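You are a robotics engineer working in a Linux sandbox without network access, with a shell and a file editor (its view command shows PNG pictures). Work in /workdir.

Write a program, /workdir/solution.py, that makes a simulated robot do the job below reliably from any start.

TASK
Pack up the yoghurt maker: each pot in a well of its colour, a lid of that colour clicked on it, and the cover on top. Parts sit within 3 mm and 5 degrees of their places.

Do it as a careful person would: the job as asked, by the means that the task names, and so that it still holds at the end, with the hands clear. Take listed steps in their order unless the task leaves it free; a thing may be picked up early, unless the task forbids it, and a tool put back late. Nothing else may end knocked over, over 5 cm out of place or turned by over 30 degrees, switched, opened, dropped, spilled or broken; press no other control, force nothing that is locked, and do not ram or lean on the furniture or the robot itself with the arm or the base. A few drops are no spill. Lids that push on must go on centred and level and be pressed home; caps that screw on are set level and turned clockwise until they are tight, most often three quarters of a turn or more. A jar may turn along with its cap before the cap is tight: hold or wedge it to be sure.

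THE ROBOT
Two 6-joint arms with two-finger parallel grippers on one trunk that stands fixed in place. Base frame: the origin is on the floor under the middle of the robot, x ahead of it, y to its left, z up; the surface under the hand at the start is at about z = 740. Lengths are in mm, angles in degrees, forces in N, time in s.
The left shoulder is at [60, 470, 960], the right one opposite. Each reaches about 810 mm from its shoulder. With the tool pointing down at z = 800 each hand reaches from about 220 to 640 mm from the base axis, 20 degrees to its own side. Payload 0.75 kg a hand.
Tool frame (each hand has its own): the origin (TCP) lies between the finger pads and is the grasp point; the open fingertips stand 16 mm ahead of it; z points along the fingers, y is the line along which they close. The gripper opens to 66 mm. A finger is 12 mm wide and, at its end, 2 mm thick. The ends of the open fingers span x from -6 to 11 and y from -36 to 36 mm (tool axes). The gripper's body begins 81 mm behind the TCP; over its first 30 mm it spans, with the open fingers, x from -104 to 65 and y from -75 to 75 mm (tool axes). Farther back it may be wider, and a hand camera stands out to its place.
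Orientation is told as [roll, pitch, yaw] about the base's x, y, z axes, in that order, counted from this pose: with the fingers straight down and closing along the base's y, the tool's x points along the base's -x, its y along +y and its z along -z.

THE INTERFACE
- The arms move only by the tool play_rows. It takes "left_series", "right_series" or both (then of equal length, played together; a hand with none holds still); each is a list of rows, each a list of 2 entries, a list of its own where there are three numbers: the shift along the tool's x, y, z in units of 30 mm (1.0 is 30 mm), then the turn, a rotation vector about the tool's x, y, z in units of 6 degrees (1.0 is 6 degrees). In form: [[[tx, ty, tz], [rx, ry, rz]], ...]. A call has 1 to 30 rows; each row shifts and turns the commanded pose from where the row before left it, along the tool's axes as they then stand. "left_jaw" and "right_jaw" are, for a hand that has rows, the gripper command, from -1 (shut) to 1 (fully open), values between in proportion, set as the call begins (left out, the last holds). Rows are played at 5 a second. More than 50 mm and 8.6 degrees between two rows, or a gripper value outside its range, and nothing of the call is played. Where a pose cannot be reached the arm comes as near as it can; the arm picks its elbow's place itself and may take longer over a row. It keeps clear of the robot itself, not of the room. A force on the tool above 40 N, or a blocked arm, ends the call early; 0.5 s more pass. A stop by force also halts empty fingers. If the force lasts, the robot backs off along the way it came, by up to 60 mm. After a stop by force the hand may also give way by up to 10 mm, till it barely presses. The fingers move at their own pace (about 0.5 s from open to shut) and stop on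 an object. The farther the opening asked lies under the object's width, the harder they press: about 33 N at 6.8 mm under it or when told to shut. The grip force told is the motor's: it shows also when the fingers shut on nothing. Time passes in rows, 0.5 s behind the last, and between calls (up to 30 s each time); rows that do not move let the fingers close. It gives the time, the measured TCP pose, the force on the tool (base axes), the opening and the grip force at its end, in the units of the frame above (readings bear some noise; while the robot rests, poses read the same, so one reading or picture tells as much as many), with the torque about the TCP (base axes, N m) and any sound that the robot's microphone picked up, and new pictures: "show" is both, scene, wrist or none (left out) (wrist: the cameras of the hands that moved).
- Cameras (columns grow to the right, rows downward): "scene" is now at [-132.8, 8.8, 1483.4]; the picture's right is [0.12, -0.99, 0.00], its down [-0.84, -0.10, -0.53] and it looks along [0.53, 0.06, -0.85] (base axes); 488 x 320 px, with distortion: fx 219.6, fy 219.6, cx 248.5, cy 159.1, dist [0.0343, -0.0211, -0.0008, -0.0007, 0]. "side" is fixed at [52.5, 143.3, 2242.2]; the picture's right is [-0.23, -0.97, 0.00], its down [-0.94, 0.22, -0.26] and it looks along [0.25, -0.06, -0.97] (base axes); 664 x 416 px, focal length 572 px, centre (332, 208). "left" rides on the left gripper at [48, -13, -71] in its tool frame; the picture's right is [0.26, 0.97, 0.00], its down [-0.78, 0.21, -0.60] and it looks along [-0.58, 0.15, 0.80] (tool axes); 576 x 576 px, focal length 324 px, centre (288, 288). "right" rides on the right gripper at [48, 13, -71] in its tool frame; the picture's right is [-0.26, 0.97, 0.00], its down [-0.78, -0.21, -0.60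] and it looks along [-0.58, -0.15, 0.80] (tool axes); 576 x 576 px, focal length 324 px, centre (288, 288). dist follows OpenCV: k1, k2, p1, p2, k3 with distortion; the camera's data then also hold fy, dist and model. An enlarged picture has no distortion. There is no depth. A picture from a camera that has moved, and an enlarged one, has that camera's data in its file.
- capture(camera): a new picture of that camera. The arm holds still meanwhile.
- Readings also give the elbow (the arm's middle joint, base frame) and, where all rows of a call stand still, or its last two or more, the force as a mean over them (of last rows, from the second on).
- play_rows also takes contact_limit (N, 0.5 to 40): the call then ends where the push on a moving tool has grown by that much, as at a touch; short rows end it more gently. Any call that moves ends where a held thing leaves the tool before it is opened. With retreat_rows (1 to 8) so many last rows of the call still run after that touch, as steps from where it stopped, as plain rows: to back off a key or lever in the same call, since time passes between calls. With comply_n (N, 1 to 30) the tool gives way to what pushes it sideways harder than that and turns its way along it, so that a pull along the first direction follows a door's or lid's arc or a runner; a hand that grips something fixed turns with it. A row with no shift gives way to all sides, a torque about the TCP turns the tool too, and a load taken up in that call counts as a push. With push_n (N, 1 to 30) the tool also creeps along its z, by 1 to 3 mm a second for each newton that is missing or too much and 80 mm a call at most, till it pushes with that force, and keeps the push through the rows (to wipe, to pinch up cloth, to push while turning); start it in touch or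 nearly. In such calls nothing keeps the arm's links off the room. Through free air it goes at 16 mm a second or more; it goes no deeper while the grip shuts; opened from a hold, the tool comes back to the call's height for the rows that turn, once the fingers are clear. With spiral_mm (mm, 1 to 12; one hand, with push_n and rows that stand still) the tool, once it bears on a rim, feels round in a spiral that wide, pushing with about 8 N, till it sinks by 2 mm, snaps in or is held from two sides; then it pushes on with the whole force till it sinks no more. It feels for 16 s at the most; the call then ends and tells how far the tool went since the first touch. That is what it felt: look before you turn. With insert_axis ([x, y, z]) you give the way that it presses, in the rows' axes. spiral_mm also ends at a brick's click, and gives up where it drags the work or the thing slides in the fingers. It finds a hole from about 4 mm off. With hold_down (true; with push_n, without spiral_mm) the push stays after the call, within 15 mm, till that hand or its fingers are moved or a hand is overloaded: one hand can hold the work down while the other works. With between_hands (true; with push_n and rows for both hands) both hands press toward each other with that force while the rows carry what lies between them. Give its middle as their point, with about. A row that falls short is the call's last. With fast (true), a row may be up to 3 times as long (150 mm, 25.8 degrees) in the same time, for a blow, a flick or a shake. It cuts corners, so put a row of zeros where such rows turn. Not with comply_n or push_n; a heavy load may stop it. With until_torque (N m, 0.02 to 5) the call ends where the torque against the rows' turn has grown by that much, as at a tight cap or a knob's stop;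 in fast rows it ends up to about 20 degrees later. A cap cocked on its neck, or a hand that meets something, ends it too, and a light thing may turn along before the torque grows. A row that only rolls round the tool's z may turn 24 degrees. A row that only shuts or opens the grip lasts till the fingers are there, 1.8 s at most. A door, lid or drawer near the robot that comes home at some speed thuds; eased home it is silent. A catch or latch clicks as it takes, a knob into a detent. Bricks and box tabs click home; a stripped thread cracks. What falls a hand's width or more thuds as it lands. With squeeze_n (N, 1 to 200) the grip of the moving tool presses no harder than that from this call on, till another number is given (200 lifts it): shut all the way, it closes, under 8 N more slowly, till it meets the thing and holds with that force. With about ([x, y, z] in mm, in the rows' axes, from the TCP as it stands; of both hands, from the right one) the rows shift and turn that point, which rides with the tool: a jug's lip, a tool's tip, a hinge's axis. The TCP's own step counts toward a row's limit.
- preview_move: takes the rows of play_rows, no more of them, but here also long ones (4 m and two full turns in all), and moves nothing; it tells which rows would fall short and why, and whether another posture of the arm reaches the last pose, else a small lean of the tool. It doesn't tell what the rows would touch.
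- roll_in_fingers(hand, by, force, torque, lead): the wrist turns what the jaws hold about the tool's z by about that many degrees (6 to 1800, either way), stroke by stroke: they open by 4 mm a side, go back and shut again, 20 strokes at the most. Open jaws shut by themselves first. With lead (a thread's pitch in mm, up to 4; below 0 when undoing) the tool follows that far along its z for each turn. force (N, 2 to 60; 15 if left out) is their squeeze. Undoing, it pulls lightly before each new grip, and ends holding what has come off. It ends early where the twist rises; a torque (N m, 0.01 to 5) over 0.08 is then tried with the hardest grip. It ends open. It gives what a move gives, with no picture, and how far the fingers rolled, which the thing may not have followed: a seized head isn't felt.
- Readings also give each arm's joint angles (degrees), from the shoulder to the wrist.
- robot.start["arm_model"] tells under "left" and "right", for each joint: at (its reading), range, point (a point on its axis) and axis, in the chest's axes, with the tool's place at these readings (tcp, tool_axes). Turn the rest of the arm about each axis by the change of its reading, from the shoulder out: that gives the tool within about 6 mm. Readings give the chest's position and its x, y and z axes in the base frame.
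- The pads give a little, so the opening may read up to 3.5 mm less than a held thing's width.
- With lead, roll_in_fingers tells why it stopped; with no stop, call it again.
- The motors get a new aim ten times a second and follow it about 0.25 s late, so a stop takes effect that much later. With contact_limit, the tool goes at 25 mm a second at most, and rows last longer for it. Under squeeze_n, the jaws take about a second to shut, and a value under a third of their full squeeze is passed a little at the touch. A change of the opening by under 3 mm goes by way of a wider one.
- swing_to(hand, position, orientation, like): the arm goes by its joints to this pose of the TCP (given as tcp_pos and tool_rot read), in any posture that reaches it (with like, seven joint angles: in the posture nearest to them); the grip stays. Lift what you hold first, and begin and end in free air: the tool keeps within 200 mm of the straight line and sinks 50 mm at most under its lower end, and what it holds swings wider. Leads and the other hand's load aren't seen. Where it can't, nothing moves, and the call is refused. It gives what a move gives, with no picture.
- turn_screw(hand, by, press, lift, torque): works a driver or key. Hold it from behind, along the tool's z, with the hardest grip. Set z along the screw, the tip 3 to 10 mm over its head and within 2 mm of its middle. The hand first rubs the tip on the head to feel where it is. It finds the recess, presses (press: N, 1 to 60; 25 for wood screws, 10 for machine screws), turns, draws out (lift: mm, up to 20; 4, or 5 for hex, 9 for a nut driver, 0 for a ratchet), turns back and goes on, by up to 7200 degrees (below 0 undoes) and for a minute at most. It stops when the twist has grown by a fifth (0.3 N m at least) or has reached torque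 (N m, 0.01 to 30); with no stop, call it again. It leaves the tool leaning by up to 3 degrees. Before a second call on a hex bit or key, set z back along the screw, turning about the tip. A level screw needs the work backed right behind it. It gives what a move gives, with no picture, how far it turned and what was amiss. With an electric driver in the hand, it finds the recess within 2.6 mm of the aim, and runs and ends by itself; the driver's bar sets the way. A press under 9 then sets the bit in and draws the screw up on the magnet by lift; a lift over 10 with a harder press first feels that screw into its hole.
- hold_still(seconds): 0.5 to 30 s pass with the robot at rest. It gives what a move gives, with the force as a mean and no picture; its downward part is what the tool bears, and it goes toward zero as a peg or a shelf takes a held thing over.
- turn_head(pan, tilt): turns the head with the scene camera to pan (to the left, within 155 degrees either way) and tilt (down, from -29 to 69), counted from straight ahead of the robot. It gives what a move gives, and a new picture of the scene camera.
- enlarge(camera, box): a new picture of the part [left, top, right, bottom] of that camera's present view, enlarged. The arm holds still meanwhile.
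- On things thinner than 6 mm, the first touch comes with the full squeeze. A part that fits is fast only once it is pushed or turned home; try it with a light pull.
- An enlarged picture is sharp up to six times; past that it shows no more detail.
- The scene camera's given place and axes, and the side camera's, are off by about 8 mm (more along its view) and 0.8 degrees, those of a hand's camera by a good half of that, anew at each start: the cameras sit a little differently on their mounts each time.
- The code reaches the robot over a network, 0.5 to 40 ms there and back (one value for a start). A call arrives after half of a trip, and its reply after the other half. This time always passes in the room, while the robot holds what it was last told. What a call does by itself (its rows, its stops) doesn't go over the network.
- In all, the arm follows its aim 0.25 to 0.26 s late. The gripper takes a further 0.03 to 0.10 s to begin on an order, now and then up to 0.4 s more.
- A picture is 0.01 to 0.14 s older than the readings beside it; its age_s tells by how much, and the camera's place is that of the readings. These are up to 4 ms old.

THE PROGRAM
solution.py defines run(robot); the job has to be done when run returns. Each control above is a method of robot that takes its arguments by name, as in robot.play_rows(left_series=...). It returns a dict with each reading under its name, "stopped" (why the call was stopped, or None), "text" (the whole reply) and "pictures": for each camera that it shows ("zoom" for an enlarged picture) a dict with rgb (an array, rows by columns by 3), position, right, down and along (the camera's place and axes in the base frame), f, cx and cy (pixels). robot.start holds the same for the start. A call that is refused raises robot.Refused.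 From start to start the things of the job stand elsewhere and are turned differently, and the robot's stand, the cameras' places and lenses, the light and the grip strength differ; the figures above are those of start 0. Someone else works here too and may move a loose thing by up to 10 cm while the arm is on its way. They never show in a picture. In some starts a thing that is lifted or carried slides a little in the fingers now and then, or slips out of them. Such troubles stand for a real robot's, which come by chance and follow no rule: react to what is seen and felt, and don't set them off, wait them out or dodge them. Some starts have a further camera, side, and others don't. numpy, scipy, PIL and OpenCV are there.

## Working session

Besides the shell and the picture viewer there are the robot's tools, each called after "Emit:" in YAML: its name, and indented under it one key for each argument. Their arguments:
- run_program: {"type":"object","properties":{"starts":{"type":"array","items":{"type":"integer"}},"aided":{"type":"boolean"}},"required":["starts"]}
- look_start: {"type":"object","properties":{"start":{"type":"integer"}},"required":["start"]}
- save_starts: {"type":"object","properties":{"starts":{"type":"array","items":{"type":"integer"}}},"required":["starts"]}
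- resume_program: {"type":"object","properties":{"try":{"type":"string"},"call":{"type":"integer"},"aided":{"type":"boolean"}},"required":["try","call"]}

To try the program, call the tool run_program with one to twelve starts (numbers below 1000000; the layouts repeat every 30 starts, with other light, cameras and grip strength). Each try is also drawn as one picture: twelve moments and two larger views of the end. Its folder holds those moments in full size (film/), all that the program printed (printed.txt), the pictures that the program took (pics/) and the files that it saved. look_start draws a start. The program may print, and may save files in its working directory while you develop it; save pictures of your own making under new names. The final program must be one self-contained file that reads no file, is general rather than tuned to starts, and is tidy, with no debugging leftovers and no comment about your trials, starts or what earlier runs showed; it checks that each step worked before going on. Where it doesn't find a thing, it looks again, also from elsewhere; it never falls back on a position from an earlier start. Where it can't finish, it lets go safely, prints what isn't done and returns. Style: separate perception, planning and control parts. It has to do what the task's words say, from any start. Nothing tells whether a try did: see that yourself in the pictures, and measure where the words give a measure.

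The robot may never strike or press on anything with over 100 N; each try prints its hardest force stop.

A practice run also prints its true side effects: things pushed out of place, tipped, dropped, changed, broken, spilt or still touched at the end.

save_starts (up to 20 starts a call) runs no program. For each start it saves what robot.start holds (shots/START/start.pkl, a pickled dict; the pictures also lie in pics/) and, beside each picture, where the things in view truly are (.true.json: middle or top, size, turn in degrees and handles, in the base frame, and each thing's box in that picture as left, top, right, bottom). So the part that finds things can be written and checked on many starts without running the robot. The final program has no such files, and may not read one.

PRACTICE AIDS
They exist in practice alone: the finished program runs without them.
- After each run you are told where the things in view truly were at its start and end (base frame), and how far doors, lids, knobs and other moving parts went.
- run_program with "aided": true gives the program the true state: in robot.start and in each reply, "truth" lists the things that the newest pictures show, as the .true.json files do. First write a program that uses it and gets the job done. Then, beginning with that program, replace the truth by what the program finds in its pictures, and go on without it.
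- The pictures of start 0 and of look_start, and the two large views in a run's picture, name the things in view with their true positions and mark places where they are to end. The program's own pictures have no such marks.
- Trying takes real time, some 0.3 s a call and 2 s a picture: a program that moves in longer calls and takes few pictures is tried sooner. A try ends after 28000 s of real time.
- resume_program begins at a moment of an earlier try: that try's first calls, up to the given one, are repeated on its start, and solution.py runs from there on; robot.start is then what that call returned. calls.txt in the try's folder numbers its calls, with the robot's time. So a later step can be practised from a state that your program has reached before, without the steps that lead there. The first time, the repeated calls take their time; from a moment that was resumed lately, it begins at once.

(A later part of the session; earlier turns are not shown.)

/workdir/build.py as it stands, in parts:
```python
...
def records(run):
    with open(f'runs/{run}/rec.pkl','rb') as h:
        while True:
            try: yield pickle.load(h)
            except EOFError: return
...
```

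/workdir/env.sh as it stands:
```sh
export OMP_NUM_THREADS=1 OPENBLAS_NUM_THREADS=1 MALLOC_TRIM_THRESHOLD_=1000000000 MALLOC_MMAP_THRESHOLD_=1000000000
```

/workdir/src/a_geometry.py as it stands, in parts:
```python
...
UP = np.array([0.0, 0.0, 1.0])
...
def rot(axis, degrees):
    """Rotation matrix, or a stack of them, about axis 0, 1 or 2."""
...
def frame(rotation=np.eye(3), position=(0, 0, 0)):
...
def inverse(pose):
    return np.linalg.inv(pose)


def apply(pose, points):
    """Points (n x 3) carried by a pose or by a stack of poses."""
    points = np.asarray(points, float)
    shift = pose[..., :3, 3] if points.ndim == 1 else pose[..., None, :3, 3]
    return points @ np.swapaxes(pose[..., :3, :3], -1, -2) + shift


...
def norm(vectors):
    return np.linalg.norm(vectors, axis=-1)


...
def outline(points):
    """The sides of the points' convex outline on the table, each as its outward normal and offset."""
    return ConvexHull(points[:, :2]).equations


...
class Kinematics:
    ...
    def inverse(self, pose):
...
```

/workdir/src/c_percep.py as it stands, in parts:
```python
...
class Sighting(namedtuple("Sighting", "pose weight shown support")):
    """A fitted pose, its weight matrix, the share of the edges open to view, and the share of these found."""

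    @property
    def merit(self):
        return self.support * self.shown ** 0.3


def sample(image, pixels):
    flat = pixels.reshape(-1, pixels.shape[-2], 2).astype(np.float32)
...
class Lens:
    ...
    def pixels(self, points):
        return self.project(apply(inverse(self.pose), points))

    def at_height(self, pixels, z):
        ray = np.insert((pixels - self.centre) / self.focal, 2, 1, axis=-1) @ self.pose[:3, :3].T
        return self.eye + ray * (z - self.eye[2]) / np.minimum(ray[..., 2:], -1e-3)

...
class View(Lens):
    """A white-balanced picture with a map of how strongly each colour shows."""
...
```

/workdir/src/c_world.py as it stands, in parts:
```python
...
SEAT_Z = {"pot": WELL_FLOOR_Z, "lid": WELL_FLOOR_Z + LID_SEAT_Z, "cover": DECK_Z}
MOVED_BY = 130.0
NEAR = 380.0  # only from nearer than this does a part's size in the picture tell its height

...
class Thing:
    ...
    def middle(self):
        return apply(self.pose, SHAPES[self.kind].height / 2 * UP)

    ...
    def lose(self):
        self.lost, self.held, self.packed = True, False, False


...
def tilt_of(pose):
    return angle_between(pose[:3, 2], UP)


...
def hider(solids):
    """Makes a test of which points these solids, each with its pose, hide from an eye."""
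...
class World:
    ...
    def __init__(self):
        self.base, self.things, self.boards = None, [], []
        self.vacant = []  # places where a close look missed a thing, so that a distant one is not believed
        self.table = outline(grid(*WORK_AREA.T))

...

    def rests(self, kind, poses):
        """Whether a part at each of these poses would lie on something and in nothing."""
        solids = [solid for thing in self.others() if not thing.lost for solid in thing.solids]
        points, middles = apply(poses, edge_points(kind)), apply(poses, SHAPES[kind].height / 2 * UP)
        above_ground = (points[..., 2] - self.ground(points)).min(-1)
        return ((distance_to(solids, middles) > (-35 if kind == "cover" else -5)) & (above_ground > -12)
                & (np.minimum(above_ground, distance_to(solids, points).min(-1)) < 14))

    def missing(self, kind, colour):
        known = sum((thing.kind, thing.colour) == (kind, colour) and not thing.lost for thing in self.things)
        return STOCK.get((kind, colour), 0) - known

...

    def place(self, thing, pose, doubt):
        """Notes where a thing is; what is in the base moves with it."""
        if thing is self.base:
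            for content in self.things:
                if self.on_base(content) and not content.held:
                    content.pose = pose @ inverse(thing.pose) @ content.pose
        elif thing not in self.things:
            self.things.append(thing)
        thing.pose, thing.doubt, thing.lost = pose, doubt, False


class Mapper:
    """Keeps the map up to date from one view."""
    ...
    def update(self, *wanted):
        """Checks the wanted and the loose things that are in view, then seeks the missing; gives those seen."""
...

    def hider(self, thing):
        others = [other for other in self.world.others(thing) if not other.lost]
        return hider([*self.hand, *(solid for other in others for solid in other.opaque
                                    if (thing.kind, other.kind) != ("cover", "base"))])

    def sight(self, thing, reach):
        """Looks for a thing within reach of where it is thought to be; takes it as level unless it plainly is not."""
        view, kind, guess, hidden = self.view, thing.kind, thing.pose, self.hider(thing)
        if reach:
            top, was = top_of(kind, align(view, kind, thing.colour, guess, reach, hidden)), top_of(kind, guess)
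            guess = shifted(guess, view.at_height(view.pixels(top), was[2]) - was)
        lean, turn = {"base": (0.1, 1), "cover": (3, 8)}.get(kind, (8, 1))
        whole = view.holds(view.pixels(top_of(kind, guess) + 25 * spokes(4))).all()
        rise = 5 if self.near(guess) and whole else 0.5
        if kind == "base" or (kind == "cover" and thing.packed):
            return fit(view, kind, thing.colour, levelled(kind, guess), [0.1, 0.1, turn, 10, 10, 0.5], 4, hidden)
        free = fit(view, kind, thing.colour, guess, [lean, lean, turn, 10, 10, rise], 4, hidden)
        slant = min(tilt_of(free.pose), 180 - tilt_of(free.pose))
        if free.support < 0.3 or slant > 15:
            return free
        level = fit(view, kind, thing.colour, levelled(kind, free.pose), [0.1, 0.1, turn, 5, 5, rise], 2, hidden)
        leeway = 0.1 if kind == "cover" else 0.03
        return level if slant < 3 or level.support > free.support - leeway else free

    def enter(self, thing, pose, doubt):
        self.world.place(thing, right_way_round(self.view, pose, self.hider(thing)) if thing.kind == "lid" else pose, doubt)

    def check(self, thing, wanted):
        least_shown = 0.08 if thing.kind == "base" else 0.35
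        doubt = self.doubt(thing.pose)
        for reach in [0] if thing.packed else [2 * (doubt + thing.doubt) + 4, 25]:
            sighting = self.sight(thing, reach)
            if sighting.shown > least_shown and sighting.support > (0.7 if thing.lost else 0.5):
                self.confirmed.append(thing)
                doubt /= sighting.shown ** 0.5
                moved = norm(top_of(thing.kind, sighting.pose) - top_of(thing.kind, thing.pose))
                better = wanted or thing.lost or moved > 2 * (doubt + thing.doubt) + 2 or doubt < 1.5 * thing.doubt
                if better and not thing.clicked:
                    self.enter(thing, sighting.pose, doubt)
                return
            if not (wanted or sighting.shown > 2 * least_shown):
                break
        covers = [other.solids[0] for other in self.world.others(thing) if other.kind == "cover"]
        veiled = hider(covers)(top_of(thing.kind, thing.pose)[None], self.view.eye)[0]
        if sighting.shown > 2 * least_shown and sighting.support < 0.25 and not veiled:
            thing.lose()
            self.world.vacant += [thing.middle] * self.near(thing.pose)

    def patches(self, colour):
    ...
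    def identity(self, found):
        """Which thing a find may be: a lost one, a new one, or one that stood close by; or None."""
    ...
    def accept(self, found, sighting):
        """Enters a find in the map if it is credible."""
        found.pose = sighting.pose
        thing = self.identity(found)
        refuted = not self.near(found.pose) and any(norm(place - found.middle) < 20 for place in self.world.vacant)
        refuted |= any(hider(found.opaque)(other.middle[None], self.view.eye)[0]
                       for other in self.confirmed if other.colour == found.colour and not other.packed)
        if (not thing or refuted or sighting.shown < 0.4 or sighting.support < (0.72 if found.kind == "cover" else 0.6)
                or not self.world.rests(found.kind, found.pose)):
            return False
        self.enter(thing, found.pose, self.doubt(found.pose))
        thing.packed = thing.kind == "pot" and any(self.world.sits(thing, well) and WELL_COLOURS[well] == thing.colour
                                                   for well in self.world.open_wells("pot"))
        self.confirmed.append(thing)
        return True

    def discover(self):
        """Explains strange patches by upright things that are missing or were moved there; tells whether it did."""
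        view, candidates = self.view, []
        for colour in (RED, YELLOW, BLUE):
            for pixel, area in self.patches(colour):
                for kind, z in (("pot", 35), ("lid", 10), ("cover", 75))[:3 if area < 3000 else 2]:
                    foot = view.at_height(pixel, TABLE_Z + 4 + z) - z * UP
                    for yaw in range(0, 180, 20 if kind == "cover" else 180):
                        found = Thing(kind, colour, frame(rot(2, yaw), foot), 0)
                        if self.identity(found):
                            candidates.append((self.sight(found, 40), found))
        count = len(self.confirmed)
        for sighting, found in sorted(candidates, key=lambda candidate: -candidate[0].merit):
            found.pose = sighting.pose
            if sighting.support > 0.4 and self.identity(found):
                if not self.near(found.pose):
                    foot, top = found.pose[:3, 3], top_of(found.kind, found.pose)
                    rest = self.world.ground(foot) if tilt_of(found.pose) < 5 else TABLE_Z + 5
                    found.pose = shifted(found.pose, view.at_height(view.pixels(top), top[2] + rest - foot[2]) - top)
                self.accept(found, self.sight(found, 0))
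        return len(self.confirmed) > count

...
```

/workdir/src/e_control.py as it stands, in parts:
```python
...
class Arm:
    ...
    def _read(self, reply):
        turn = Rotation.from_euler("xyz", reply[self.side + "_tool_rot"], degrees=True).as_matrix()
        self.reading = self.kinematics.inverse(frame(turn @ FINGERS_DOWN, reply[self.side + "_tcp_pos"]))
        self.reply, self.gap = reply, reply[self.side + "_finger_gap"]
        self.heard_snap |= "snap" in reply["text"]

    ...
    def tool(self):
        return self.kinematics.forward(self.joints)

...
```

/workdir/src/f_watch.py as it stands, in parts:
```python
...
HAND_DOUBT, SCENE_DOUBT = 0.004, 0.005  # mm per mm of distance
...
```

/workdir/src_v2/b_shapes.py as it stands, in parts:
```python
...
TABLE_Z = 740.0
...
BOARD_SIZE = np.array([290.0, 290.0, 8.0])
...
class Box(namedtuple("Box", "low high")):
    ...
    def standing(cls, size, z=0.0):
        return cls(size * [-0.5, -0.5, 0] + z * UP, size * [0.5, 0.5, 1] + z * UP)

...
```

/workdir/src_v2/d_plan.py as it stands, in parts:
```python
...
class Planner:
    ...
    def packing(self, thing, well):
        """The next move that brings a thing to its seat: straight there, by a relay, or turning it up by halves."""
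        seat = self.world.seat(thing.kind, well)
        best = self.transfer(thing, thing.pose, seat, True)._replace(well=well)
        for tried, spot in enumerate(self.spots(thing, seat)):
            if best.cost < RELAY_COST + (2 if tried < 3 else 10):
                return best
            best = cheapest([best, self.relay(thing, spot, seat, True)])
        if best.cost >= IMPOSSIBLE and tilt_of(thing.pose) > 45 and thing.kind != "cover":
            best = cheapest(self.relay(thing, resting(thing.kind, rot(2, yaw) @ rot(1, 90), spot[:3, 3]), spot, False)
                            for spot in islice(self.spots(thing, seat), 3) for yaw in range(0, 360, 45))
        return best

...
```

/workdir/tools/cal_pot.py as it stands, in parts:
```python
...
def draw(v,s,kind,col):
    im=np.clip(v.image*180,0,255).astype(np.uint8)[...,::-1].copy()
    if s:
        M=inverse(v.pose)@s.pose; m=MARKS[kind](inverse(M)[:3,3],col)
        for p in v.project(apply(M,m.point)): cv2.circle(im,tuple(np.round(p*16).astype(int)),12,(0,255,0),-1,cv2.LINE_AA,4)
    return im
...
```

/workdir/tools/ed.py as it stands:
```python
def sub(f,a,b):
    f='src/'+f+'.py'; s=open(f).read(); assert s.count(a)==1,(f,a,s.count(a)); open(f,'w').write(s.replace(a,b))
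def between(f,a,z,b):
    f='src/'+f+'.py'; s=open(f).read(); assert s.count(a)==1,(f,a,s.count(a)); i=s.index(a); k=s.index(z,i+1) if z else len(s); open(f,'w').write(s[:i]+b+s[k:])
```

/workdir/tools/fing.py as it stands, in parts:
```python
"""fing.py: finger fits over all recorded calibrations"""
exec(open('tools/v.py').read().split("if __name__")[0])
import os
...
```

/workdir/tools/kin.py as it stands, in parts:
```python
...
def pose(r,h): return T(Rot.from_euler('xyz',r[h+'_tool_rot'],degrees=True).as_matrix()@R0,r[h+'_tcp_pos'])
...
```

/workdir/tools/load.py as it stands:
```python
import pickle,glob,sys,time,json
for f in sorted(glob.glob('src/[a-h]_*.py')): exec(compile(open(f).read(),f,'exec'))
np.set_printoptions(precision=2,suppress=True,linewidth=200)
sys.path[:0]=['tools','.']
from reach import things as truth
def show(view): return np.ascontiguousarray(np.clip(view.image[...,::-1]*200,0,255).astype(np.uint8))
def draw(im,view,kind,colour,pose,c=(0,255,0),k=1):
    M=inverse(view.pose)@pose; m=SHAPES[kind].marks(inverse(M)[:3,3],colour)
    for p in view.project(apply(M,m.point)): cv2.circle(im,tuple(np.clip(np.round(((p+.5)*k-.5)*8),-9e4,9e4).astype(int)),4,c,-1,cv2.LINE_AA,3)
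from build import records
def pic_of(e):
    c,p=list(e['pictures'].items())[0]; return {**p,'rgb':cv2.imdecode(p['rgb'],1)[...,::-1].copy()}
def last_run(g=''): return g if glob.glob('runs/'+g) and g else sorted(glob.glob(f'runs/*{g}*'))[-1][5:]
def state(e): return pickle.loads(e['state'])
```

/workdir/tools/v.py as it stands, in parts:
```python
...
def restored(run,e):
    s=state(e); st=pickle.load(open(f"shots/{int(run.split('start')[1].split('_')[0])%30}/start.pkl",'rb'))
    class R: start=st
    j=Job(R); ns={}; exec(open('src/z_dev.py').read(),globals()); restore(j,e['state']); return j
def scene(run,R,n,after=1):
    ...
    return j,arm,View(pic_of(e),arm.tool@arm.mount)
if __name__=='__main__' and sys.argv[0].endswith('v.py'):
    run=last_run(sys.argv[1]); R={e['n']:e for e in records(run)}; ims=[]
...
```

View /workdir/views/a.png

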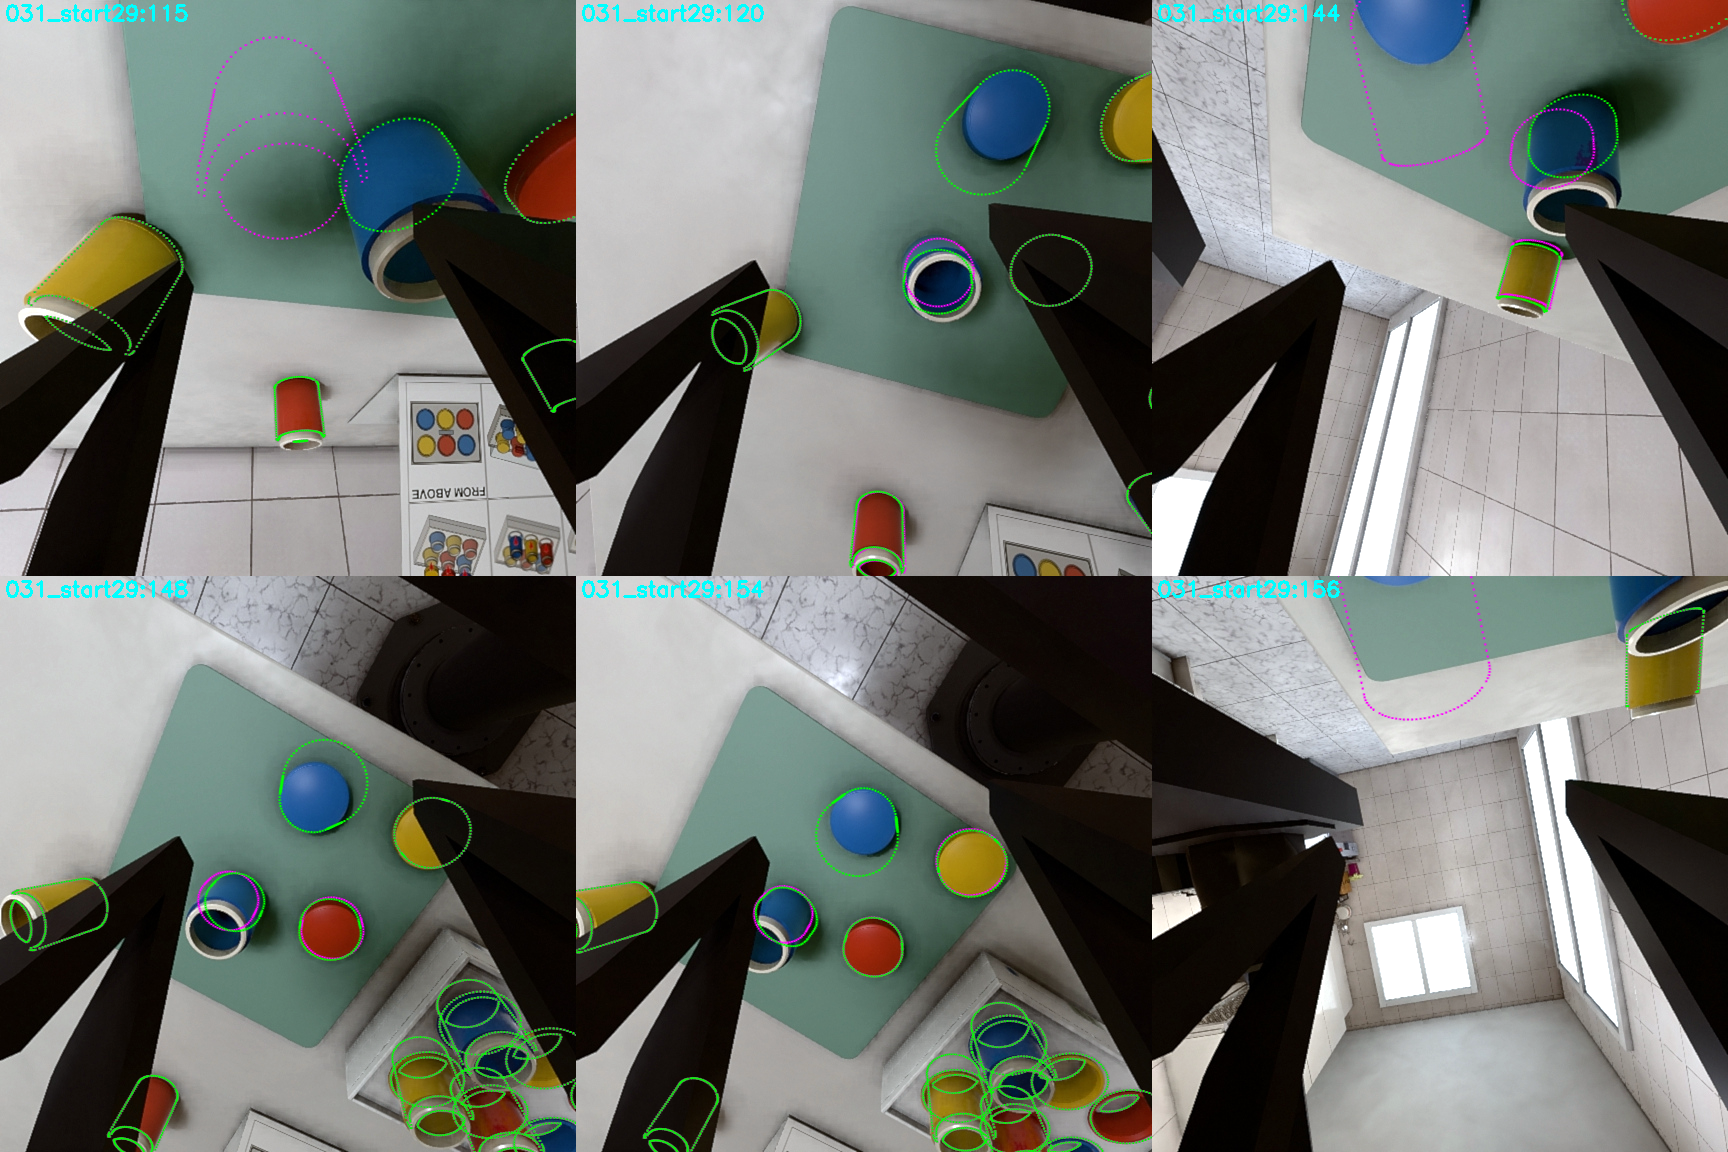

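```bash
cd /workdir && . ./env.sh && cat tools/bench2.py B; ./S 031 | cut -c1-170 | head -120
```

```text
"""bench2.py [what kind key]: summary of the benchmark, montage of the worst"""
import pickle,glob,sys,numpy as np,cv2
np.set_printoptions(precision=2,suppress=True,linewidth=200)
O=[o for f in glob.glob('/tmp/bench_*.pkl') for o in pickle.load(open(f,'rb')) if o['shown']>.35]
for kind in('pot','lid','cover'):
    for what in('true','empty','wrong'):
        for col in(range(3) if what=='true' else [None]):
            S=[o for o in O if o['kind']==kind and o['what']==what and col in(None,o['colour'])]
            if S:
                s=np.array([o['support'] for o in S]); z=np.array([o['err'][2] for o in S if o['support']>.5 and o['shown']>.7 and o['dist']<300] or [0])
                print(kind,what,col,len(S),np.percentile(s,[0,3,10,50] if what=='true' else[50,90,97,100]),*(['<.5:',(s<.5).sum(),'z',np.percentile(z,[0,10,50,90,100])] if what=='true' else['>.5:',(s>.5).sum()]))
if sys.argv[1:]:
    what,kind,key=sys.argv[1:4]; S=sorted((o for o in O if o['what']==what and o['kind']==kind),key=lambda o:eval(key,None,o))[:30]; ims=[]
    for o in S:
        im=o['crop'].copy(); cv2.putText(im,f"{o['run'][:3]}.{o['run'][9:]} {o['n']}",(2,12),0,.45,(255,255,0),1); cv2.putText(im,f"{o['shown']:.2f} {o['support']:.2f} z{o['err'][2]:.0f} t{o['tilt']:.0f}",(2,155),0,.42,(255,0,255),1); ims.append(im)
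    ims+=[ims[0]*0]*(-len(ims)%10); cv2.imwrite('views/a.png',np.vstack([np.hstack(ims[i:i+10]) for i in range(0,len(ims),10)]))
#!/bin/bash
cd /workdir; . ./env.sh; rm -f /tmp/bench_*.pkl
B=0 python tools/bench.py 2 017 019 018_start0 018_start2 018_start3 & B=1 python tools/bench.py 2 018_start4 018_start5 018_start6 011_start40 & wait
python tools/bench2.py "$@"
== 031_start21
 64 MOVE left yellow pot 0 False 2.29 20.00
 86 SETBACK the left hand is held up
 88 look 0.2s 0
101 look 0.6s 3 yellow pot [-0.8 -0.4 -0.8]
102 MOVE left yellow pot 0 False 2.77 20.00
144 MOVE right blue pot 3 False 3.37 30.00
150 look 0.4s 2 blue pot [-28.5 -11.9 0.1]
306 MOVE left yellow lid 0 False 3.70 20.00
321 enter [ 0.91 -0.94 7.3 ]
464 MOVE right red lid None ([ 400. -100. 748.] 0.00) 8.84 -20.00
475 in hand [ 0.04 -5.21 -0. -0.14 0.01 0.21] (0.78 1.00) 56.50
485 MOVE left red lid 5 False 3.52 25.00
509 look 0.6s 6 UNSEEN blue lid red lid [ 0.4 -0.1 0.4] yellow lid [ 0.4 -0. 0.5] yellow lid [ 0.4 -0.1 0.5] red lid [ 0.4 -0. 0.5] blue lid [ 0.4 -0.1 0.4]
544 END []
== 031_start24
126 MOVE right blue pot 3 False 6.54 40.00
137 in hand [ 1.67 9.87 -0.15 5.99 0.78 -9.51] (0.98 0.68) 52.40
146 floor [ 4.85 5.76 15.62]
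148 in hand [-1.69 3.88 -0.05 -7.11 0.55 10.73] (0.95 0.56) 52.70
152 enter [ 4.73 3.8 26.52]
156 in hand [-2.37 5.31 0.21 0.77 -1.07 1.46] (0.96 0.63) 52.70
162 enter [ 2.28 3.34 30.87]
164 SETBACK the blue pot does not go into its place
167 in hand [-0.62 5.8 0.26 -9.05 -0.7 -0.75] (0.95 0.55) 52.70
167 look 0.1s 0
177 look 0.2s 1 blue pot [-9.4 4.5 -3.5]
177 MOVE left blue pot 3 False 0.80 7.00
385 MOVE left blue lid 3 False 2.20 15.00
402 pressed 14 [ 1.47 -1.13 3.21] False
477 MOVE left red lid 5 False 2.18 15.00
493 enter [ 2.11 -1.45 8.75]
504 enter [ 2.01 -0.16 8.77]
508 pressed 14 [ 0.53 2.41 -0.37] False
510 pressed 22 [ -4.38 6.65 -11.65] False
520 pushed [ 2.7 -0.91 2.01] True
524 look 0.6s 6 UNSEEN blue lid red lid [ 0.8 0.1 -0.1] yellow lid [ 0.9 0.1 -0. ] yellow lid [ 0.8 -0. 0. ] red lid [ 0.7 -0. -0. ] blue lid [ 0.7 0.1 -0.1]
526 MOVE left cover None False 0.46 -0.00
548 cover [-0.2 0.19 -0.23 -0.96 -2.25 -0.1 ]
554 END []
== 031_start25
 36 MOVE right red pot 5 False 2.85 15.00
 51 floor [0.99 1.27 2.93]
119 MOVE left blue pot 3 False 5.74 30.00
138 settled 6 [ 1.45 -0.25 -1.15]
296 MOVE right yellow lid 0 False 6.51 35.00
321 look 0.7s 6 UNSEEN blue lid red lid [ 0.4 -0.4 0.1] yellow lid [ 0.3 -0.5 0.2] red lid [ 0.4 -0.5 0.2] blue lid [ 0.3 -0.4 0.2] yellow lid [ 0.4 -0.4 0.2]
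352 END []
== 031_start26
167 MOVE right yellow pot None ([400. -70. 748.] 0.00) 6.80 -0.00
175 gap 53.10 [-0.34 0.05 1.55] [ 434.09 -297.98 748.43] 18.15
188 MOVE left yellow pot 0 False 1.71 20.00
197 gap 53.20 [ 0.87 -3.07 0.29] [400.91 -69.33 746.06] 0.06
230 MOVE left blue lid 2 False 1.75 -0.00
248 enter [ 0.85 -2.1 7.53]
344 MOVE left yellow lid 0 False 2.38 -0.00
364 pressed 14 [ 0.85 -0.08 2.63] False
405 END []
== 031_start27
 55 MOVE right yellow pot 4 False 3.43 25.00
 65 in hand [ -0.2 -0.09 -0.02 -1.03 -0.68 -16.18] (0.96 0.93) 52.00
 73 enter [ 2.34 6.14 25.7 ]
203 MOVE left blue pot 2 False 0.57 7.00
212 SETBACK the left arm was stopped: stopped in row 13 (left hand): the held thing left the tool; the commanded pose is now the measured one
217 look 1.1s 5 blue pot [ 15.9 -37.7 -47.2] tilt 12
217 MOVE left blue pot 2 False 0.48 -0.00
258 MOVE left yellow lid 4 False 2.77 -0.00
267 in hand [ 0.02 3.11 -0. 0.17 0.33 -2.28] (0.82 0.93) 55.70
325 MOVE left red lid 1 False 3.13 20.00
330 look 0.5s 1 red lid [-49.3 -20.1 -1.5] tilt 5
374 MOVE left blue lid 2 False 1.74 7.00
397 look 0.6s 6 UNSEEN red lid blue lid [0.7 0.3 0.2] red lid [0.6 0.2 0.3] yellow lid [0.6 0.3 0.2] yellow lid [0.7 0.2 0.3] blue lid [0.6 0.2 0.3]
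430 END []
== 031_start28
151 MOVE right yellow pot 4 False 6.06 35.00
173 settled 7 [-0.72 -0.85 -2.05]
174 enter [ 3.01 3.16 27.76]
179 floor [2.26 1.38 5.69]
184 left [ -9.66 4.43 141.6 5.31 -6.06 2.31] False
184 SETBACK the yellow pot does not sit in its place
189 look 0.4s 3
189 MOVE left yellow pot 4 False 0.49 -0.00
305 MOVE left blue lid 3 False 1.97 -0.00
326 look 0.7s 3 yellow lid [-26.8 -11.9 10.5] blue lid [0.5 0.1 0. ]
326 MOVE left blue lid 2 False 15.89 30.00
328 look 0.2s 1 blue lid [24.5 -8.4 11. ]
328 MOVE left blue lid 2 False 4.89 30.00
330 look 0.4s 2 red lid [22.2 -2. 7.4] blue lid [-0.2 1.8 0.4]
371 MOVE right red lid None ([320. -80. 748.] 0.00) 7.55 -10.00
379 SETBACK the right hand has come down on something
382 MOVE right red lid None ([320. -80. 748.] 0.00) 16.57 -0.00
388 SETBACK the right arm was stopped: stopped in row 5 (right hand): the force on the tool passed its limit at 42 N (the readings are from after the stop); the commanded
391 MOVE right red lid None ([320. -80. 748.] 0.00) 17.02 -0.00
398 SETBACK the right hand has come down on something
401 MOVE right red lid None ([320. -80. 748.] 0.00) 16.76 -0.00
407 SETBACK the right arm was stopped: stopped in row 5 (right hand): the force on the tool passed its limit at 42 N (the readings are from after the stop); the commanded
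411 END ['red lid', 'cover']
== 031_start29
109 MOVE right blue pot 3 False 0.99 15.00
115 look 8.2s 1 LOST blue pot UNSEEN blue pot blue lid [125.4 -14.2 -3.4]
115 SETBACK the blue pot is not where it was
120 look 6.1s 3 blue pot [-105.9 81.4 -52.9] tilt 140
120 MOVE left blue pot 3 False 5.58 35.00
130 look 0.8s 3 base [-0.5 0.1 0. ] blue lid [-11.4 -28.7 -5.9] tilt 3
141 MOVE right blue pot None ([310. 14.5 767. ] 90.00) 13.52 -109.00
144 look 0.4s 2 UNSEEN blue pot blue lid [ 5.4 13.9 -2.1]
144 SETBACK the blue pot is not where it was
148 look 13.0s 4 blue pot [ 6.2 -1.5 -6.6] tilt 162
148 MOVE right blue pot None ([310. 14.5 767. ] 90.00) 14.85 -109.00
150 look 0.2s 1 UNSEEN blue pot
150 SETBACK the blue pot is not where it was
154 look 12.9s 5 blue lid [-11.1 4.4 22.8] tilt 16 blue pot [-5.7 0.5 4.2] tilt 178
154 MOVE right blue pot None ([310. 14.5 767. ] 90.00) 15.40 -109.00
156 look 0.1s 0 UNSEEN blue pot
156 SETBACK the blue pot is not where it was
160 look 11.8s 5 blue pot [2.4 0.7 5.4] tilt 161
160 MOVE right blue pot None ([310. 14.5 767. ] 90.00) 14.82 -109.00
162 look 0.1s 1 UNSEEN blue pot
162 SETBACK the blue pot is not where it was
166 END ['blue pot', 'yellow pot', 'red pot', 'yellow lid', 'red lid', 'blue lid', 'blue lid', 'yellow lid', 'red lid', 'cover']
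```

```bash
cd /workdir && . ./env.sh && python - <<'E'
exec(open('tools/ed.py').read())
sub('c_world','''MOVED_BY = 130.0
''','''LOOKALIKE = {"pot": "lid", "lid": "pot"}
PATCH_Z = {"pot": 35.0, "lid": 10.0, "cover": 75.0}  # the height of the middle of a part's colour
MOVED_BY = 130.0
''')
sub('c_world','''        self.vacant = []  # places where a close look missed a thing, so that a distant one is not believed
''','''        self.vacant = []  # kinds and places that a close look proved wrong; they are less readily believed again
''')
sub('c_world','''    def place(self, thing, pose, doubt):''','''    def vacate(self, thing):
        self.vacant.append((thing.kind, thing.middle))
        thing.lose()

    def disproofs(self, thing):
        return sum(kind == thing.kind and norm(place - thing.middle) < 25 for kind, place in self.vacant)

    def place(self, thing, pose, doubt):''')
sub('c_world','''    def hider(self, thing):
        others = [other for other in self.world.others(thing) if not other.lost]''','''    def hider(self, thing, *without):
        others = [other for other in self.world.others(thing, *without) if not other.lost]''')
sub('c_world','''    def sight(self, thing, reach):''','''    def standing(self, kind, colour, pixel, yaw=0):
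        """A part that stands on the table where its colour shows at a pixel."""
        foot = self.view.at_height(pixel, TABLE_Z + BOARD_SIZE[2] / 2 + PATCH_Z[kind]) - PATCH_Z[kind] * UP
        return Thing(kind, colour, frame(rot(2, yaw), foot), 0)

    def overlaps(self, thing, other):
        """Whether the middle of either thing shows within the other's outline."""
        eye = self.view.eye
        return any(hider(a.opaque)(2 * b.middle[None] - eye, eye)[0] for a, b in ((thing, other), (other, thing)))

    def sight(self, thing, reach, *without):''')
sub('c_world','thing.pose, self.hider(thing)\n        if reach:','thing.pose, self.hider(thing, *without)\n        if reach:')
sub('c_world','''    def enter(self, thing, pose, doubt):''','''    def mistaken(self, thing, sighting):
        """Whether a sighting is of the other round part: a pot's mouth or foot and a lid look much alike."""
        if thing.kind not in LOOKALIKE or thing.packed:
            return False
        seen = Thing(thing.kind, thing.colour, sighting.pose, 0)
        rival = self.standing(LOOKALIKE[thing.kind], thing.colour, self.view.pixels(seen.middle))
        second = self.sight(rival, 45, thing)
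        rival.pose = second.pose
        needed = min(sighting.support, 0.7) if rival.kind == "pot" else sighting.support + 0.12
        return (second.shown > 0.3 and second.support > needed and tilt_of(rival.pose) < 15
                and self.overlaps(seen, rival) and self.world.rests(rival.kind, rival.pose, thing))

    def enter(self, thing, pose, doubt):''')
sub('c_world','''    def rests(self, kind, poses):
        """Whether a part at each of these poses would lie on something and in nothing."""
        solids = [solid for thing in self.others() if not''','''    def rests(self, kind, poses, *without):
        """Whether a part at each of these poses would lie on something and in nothing."""
        solids = [solid for thing in self.others(*without) if not''')
sub('c_world','''            if sighting.shown > least_shown and sighting.support > (0.7 if thing.lost else 0.5):
                self.confirmed.append(thing)''','''            if sighting.shown > least_shown and sighting.support > (0.7 if thing.lost else 0.5):
                doubted = thing.lost or self.world.missing(LOOKALIKE.get(thing.kind), thing.colour)
                if doubted and self.mistaken(thing, sighting):
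                    return thing.lose()
                self.confirmed.append(thing)''')
sub('c_world','''            thing.lose()
            self.world.vacant += [thing.middle] * self.near(thing.pose)
''','''            self.world.vacate(thing) if self.near(thing.pose) else thing.lose()
''')
between('c_world','        refuted = not self.near(found.pose)','        self.enter(thing, found.pose','''        if not thing or any(self.overlaps(found, other) and norm(found.middle - other.middle) < 60
                            for other in self.confirmed if other.colour == found.colour and not other.packed):
            return False
        unexpected = found.kind == "cover" or not (thing.lost or thing is found)
        disproofs = self.world.disproofs(found)
        if (sighting.shown < 0.4 or sighting.support < min(0.6 + 0.12 * (unexpected + disproofs), 0.85)
                or (disproofs and not self.near(found.pose))
                or not self.world.rests(found.kind, found.pose) or self.mistaken(found, sighting)):
            return False
''')
between('c_world','                for kind, z in (("pot", 35)','                        if self.identity(found):','''                for kind in PATCH_Z if area < 3000 else LOOKALIKE:
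                    for yaw in range(0, 180, 20 if kind == "cover" else 180):
                        found = self.standing(kind, colour, pixel, yaw)
''')
E
grep -n "def accept" -A22 src/c_world.py
cat > tools/look.py <<'E'
"""look.py run:n ...: redoes these looks with the present code, from the map as it was before (chain with +: keep the new map)"""
exec(open('tools/v.py').read().split("if __name__")[0])
def relook(run,R,n,j=None):
    e=R[n]; j0=restored(run,e); ja=restored(run,R.get(n+1,e)); side=list(e['pictures'])[0]; arm=j0.arms[side=='right']; arm._read(e)
    view=View(pic_of(e),arm.tool@arm.mount); w=(j or j0).world
    before={t:(t.pose,t.lost) for t in w.others()}
    near=min((t for t in w.things if not t.held),key=lambda t:norm(t.middle-arm.tool[:3,3]))
    wanted=[] if arm.load or norm(near.middle-arm.tool[:3,3])>150 else [near]
    t0=time.process_time(); seen=Mapper(w,view,HAND_DOUBT,arm.solids).update(*wanted)
    return (j or j0),ja,view,seen,before,time.process_time()-t0
if __name__=='__main__':
  ims=[]; j=None; cache={}
  for a in sys.argv[1:]:
    g,n=a.lstrip('+').split(':'); n=int(n); run=last_run(g); R=cache.get(run) or cache.setdefault(run,{e['n']:e for e in records(run)})
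    j,ja,v,seen,before,dt=relook(run,R,n,j if a[0]=='+' else None); im=show(v)
    print(a,'%.1fs'%dt,*[f"| {t} {'LOST' if t.lost else ''} {t.pose[:3,3].round()} tilt {tilt_of(t.pose):.0f}" for t in j.world.others() if t.lost or t not in before or before[t][1] or norm(before[t][0][:3,3]-t.pose[:3,3])>6])
    for t in j.world.others():
        if apply(inverse(v.pose),t.pose[:3,3])[2]>30 and not t.lost: draw(im,v,t.kind,t.colour,t.pose,(0,255,0) if t in seen else (255,0,255))
    cv2.putText(im,a,(5,20),0,.7,(255,255,0),2); ims.append(im)
  while len(ims)%3 and len(ims)>3: ims.append(ims[0]*0)
  cv2.imwrite('views/a.png',np.vstack([np.hstack(ims[i:i+3]) for i in range(0,len(ims),3)]))
E
python tools/look.py 031_start29:115 +031_start29:120 031_start29:120 031_start29:148 031_start29:154 031_start29:160
```

```text
375:    def accept(self, found, sighting):
376-        """Enters a find in the map if it is credible."""
377-        found.pose = sighting.pose
378-        thing = self.identity(found)
379-        if not thing or any(self.overlaps(found, other) and norm(found.middle - other.middle) < 60
380-                            for other in self.confirmed if other.colour == found.colour and not other.packed):
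381-            return False
382-        unexpected = found.kind == "cover" or not (thing.lost or thing is found)
383-        disproofs = self.world.disproofs(found)
384-        if (sighting.shown < 0.4 or sighting.support < min(0.6 + 0.12 * (unexpected + disproofs), 0.85)
385-                or (disproofs and not self.near(found.pose))
386-                or not self.world.rests(found.kind, found.pose) or self.mistaken(found, sighting)):
387-            return False
388-        self.enter(thing, found.pose, self.doubt(found.pose))
389-        thing.packed = thing.kind == "pot" and any(self.world.sits(thing, well) and WELL_COLOURS[well] == thing.colour
390-                                                   for well in self.world.open_wells("pot"))
391-        self.confirmed.append(thing)
392-        return True
393-
394-    def discover(self):
395-        """Explains strange patches by upright things that are missing or were moved there; tells whether it did."""
396-        view, candidates = self.view, []
397-        for colour in (RED, YELLOW, BLUE):
031_start29:115 11.7s | blue pot  [ 445. -232.  811.] tilt 178
+031_start29:120 0.4s
031_start29:120 2.0s | blue lid  [ 325. -213.  749.] tilt 0 | blue pot  [ 446. -232.  746.] tilt 0
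031_start29:148 2.1s | blue lid  [ 326. -214.  748.] tilt 0 | blue pot  [ 446. -234.  747.] tilt 0
031_start29:154 10.8s | blue pot LOST [ 308. -213.  823.] tilt 162
031_start29:160 11.4s | blue lid  [ 326. -214.  746.] tilt 0 | blue pot  [ 447. -232.  746.] tilt 2
```

View /workdir/views/a.png

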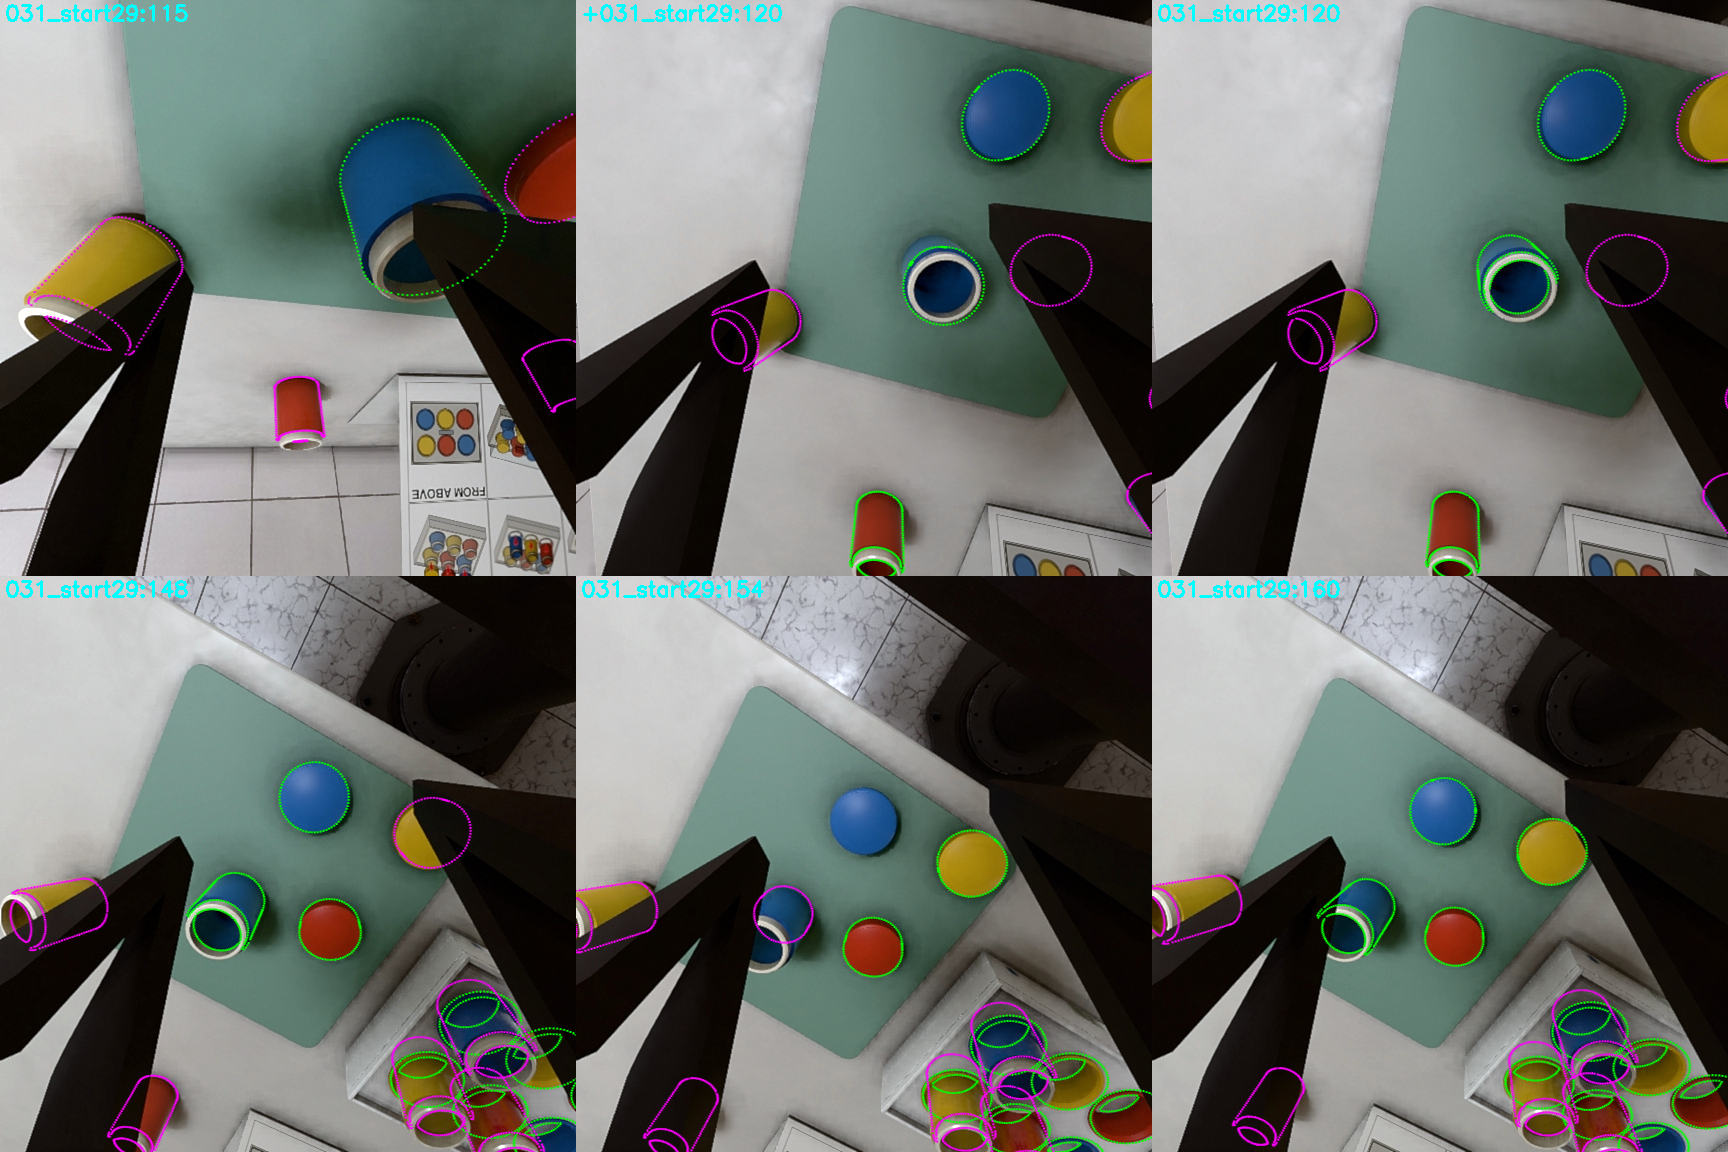

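```bash
cd /workdir && . ./env.sh && python - <<'E'
exec(open('tools/ed.py').read())
between('c_world','    def mistaken(self','    def enter(self','''    def mistaken(self, thing, sighting):
        """Whether a standing pot or lid explains a sighting better, as the ends of these parts look much alike."""
        seen = Thing(thing.kind, thing.colour, sighting.pose, 0)
        rivals = {"lid": ["pot"], "pot": ["lid", "pot"] if seen.fallen else ["lid"]}.get(thing.kind, [])
        for kind in rivals * (not thing.packed):
            rival = self.standing(kind, thing.colour, self.view.pixels(seen.middle))
            second = self.sight(rival, 45, thing)
            rival.pose = second.pose
            needed = min(sighting.support, 0.65) if kind == "pot" else sighting.support + 0.12
            LOG("    rival", str(thing), sighting[2:], kind, second[2:], tilt_of(rival.pose), self.overlaps(seen, rival))
            if (second.shown > 0.2 and second.support > needed and tilt_of(rival.pose) < 15
                    and self.overlaps(seen, rival) and self.world.rests(kind, rival.pose, thing)):
                return True
        return False

''')
sub('c_world','''    @property
    def clicked(self):''','''    @property
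    def fallen(self):
        return tilt_of(self.pose) > 45

    @property
    def clicked(self):''')
sub('c_world','doubted = thing.lost or self.world.missing(LOOKALIKE.get(thing.kind), thing.colour)','doubted = thing.fallen or any(self.world.missing(kind, thing.colour) for kind in ("pot", "lid"))')
sub('c_world','''LOOKALIKE = {"pot": "lid", "lid": "pot"}
''','')
sub('c_world','for kind in PATCH_Z if area < 3000 else LOOKALIKE:','for kind in PATCH_Z if area < 3000 else ("pot", "lid"):')
sub('d_plan','tilt_of(thing.pose) > 45 and thing.kind','thing.fallen and thing.kind')
E
cat >> tools/load.py <<'E'
def LOG(*a):
    if __import__('os').environ.get('V'): print(*[np.round(x,2) if isinstance(x,(float,tuple)) else x for x in a])
E
sed -i "s/exec(open('src\/z_dev.py').read(),globals()); restore/L=LOG; exec(open('src\/z_dev.py').read(),globals()); globals()['LOG']=L; restore/" tools/v.py
V=1 python tools/look.py 031_start29:115 +031_start29:120 031_start29:154 +031_start29:160
```

```text
    rival blue pot [0.7  0.92] lid [0.7  0.71] 0.02 True
    rival blue pot [0.7  0.92] pot [0.37 0.98] 0.01 True
    rival blue pot [0.72 0.91] lid [0.7  0.71] 0.02 True
    rival blue pot [0.72 0.91] pot [0.37 0.98] 0.01 True
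    rival blue pot [0.7  0.91] lid [0.7  0.71] 0.02 True
    rival blue pot [0.7  0.91] pot [0.37 0.98] 0.01 True
    rival blue pot [0.41 0.69] lid [0.8  0.39] 7.3 True
031_start29:115 12.8s | blue pot  [ 450. -228.  759.] tilt 11
+031_start29:120 0.4s | blue pot  [ 446. -232.  746.] tilt 0
031_start29:154 10.7s | blue pot LOST [ 308. -213.  823.] tilt 162
    rival blue pot [0.98 0.72] lid [0.88 1.  ] 0.01 True
    rival blue pot [0.98 0.73] lid [0.88 1.  ] 0.01 True
    rival blue pot [0.97 0.72] lid [0.88 1.  ] 0.01 True
+031_start29:160 10.7s | blue pot LOST [ 308. -213.  823.] tilt 162
```

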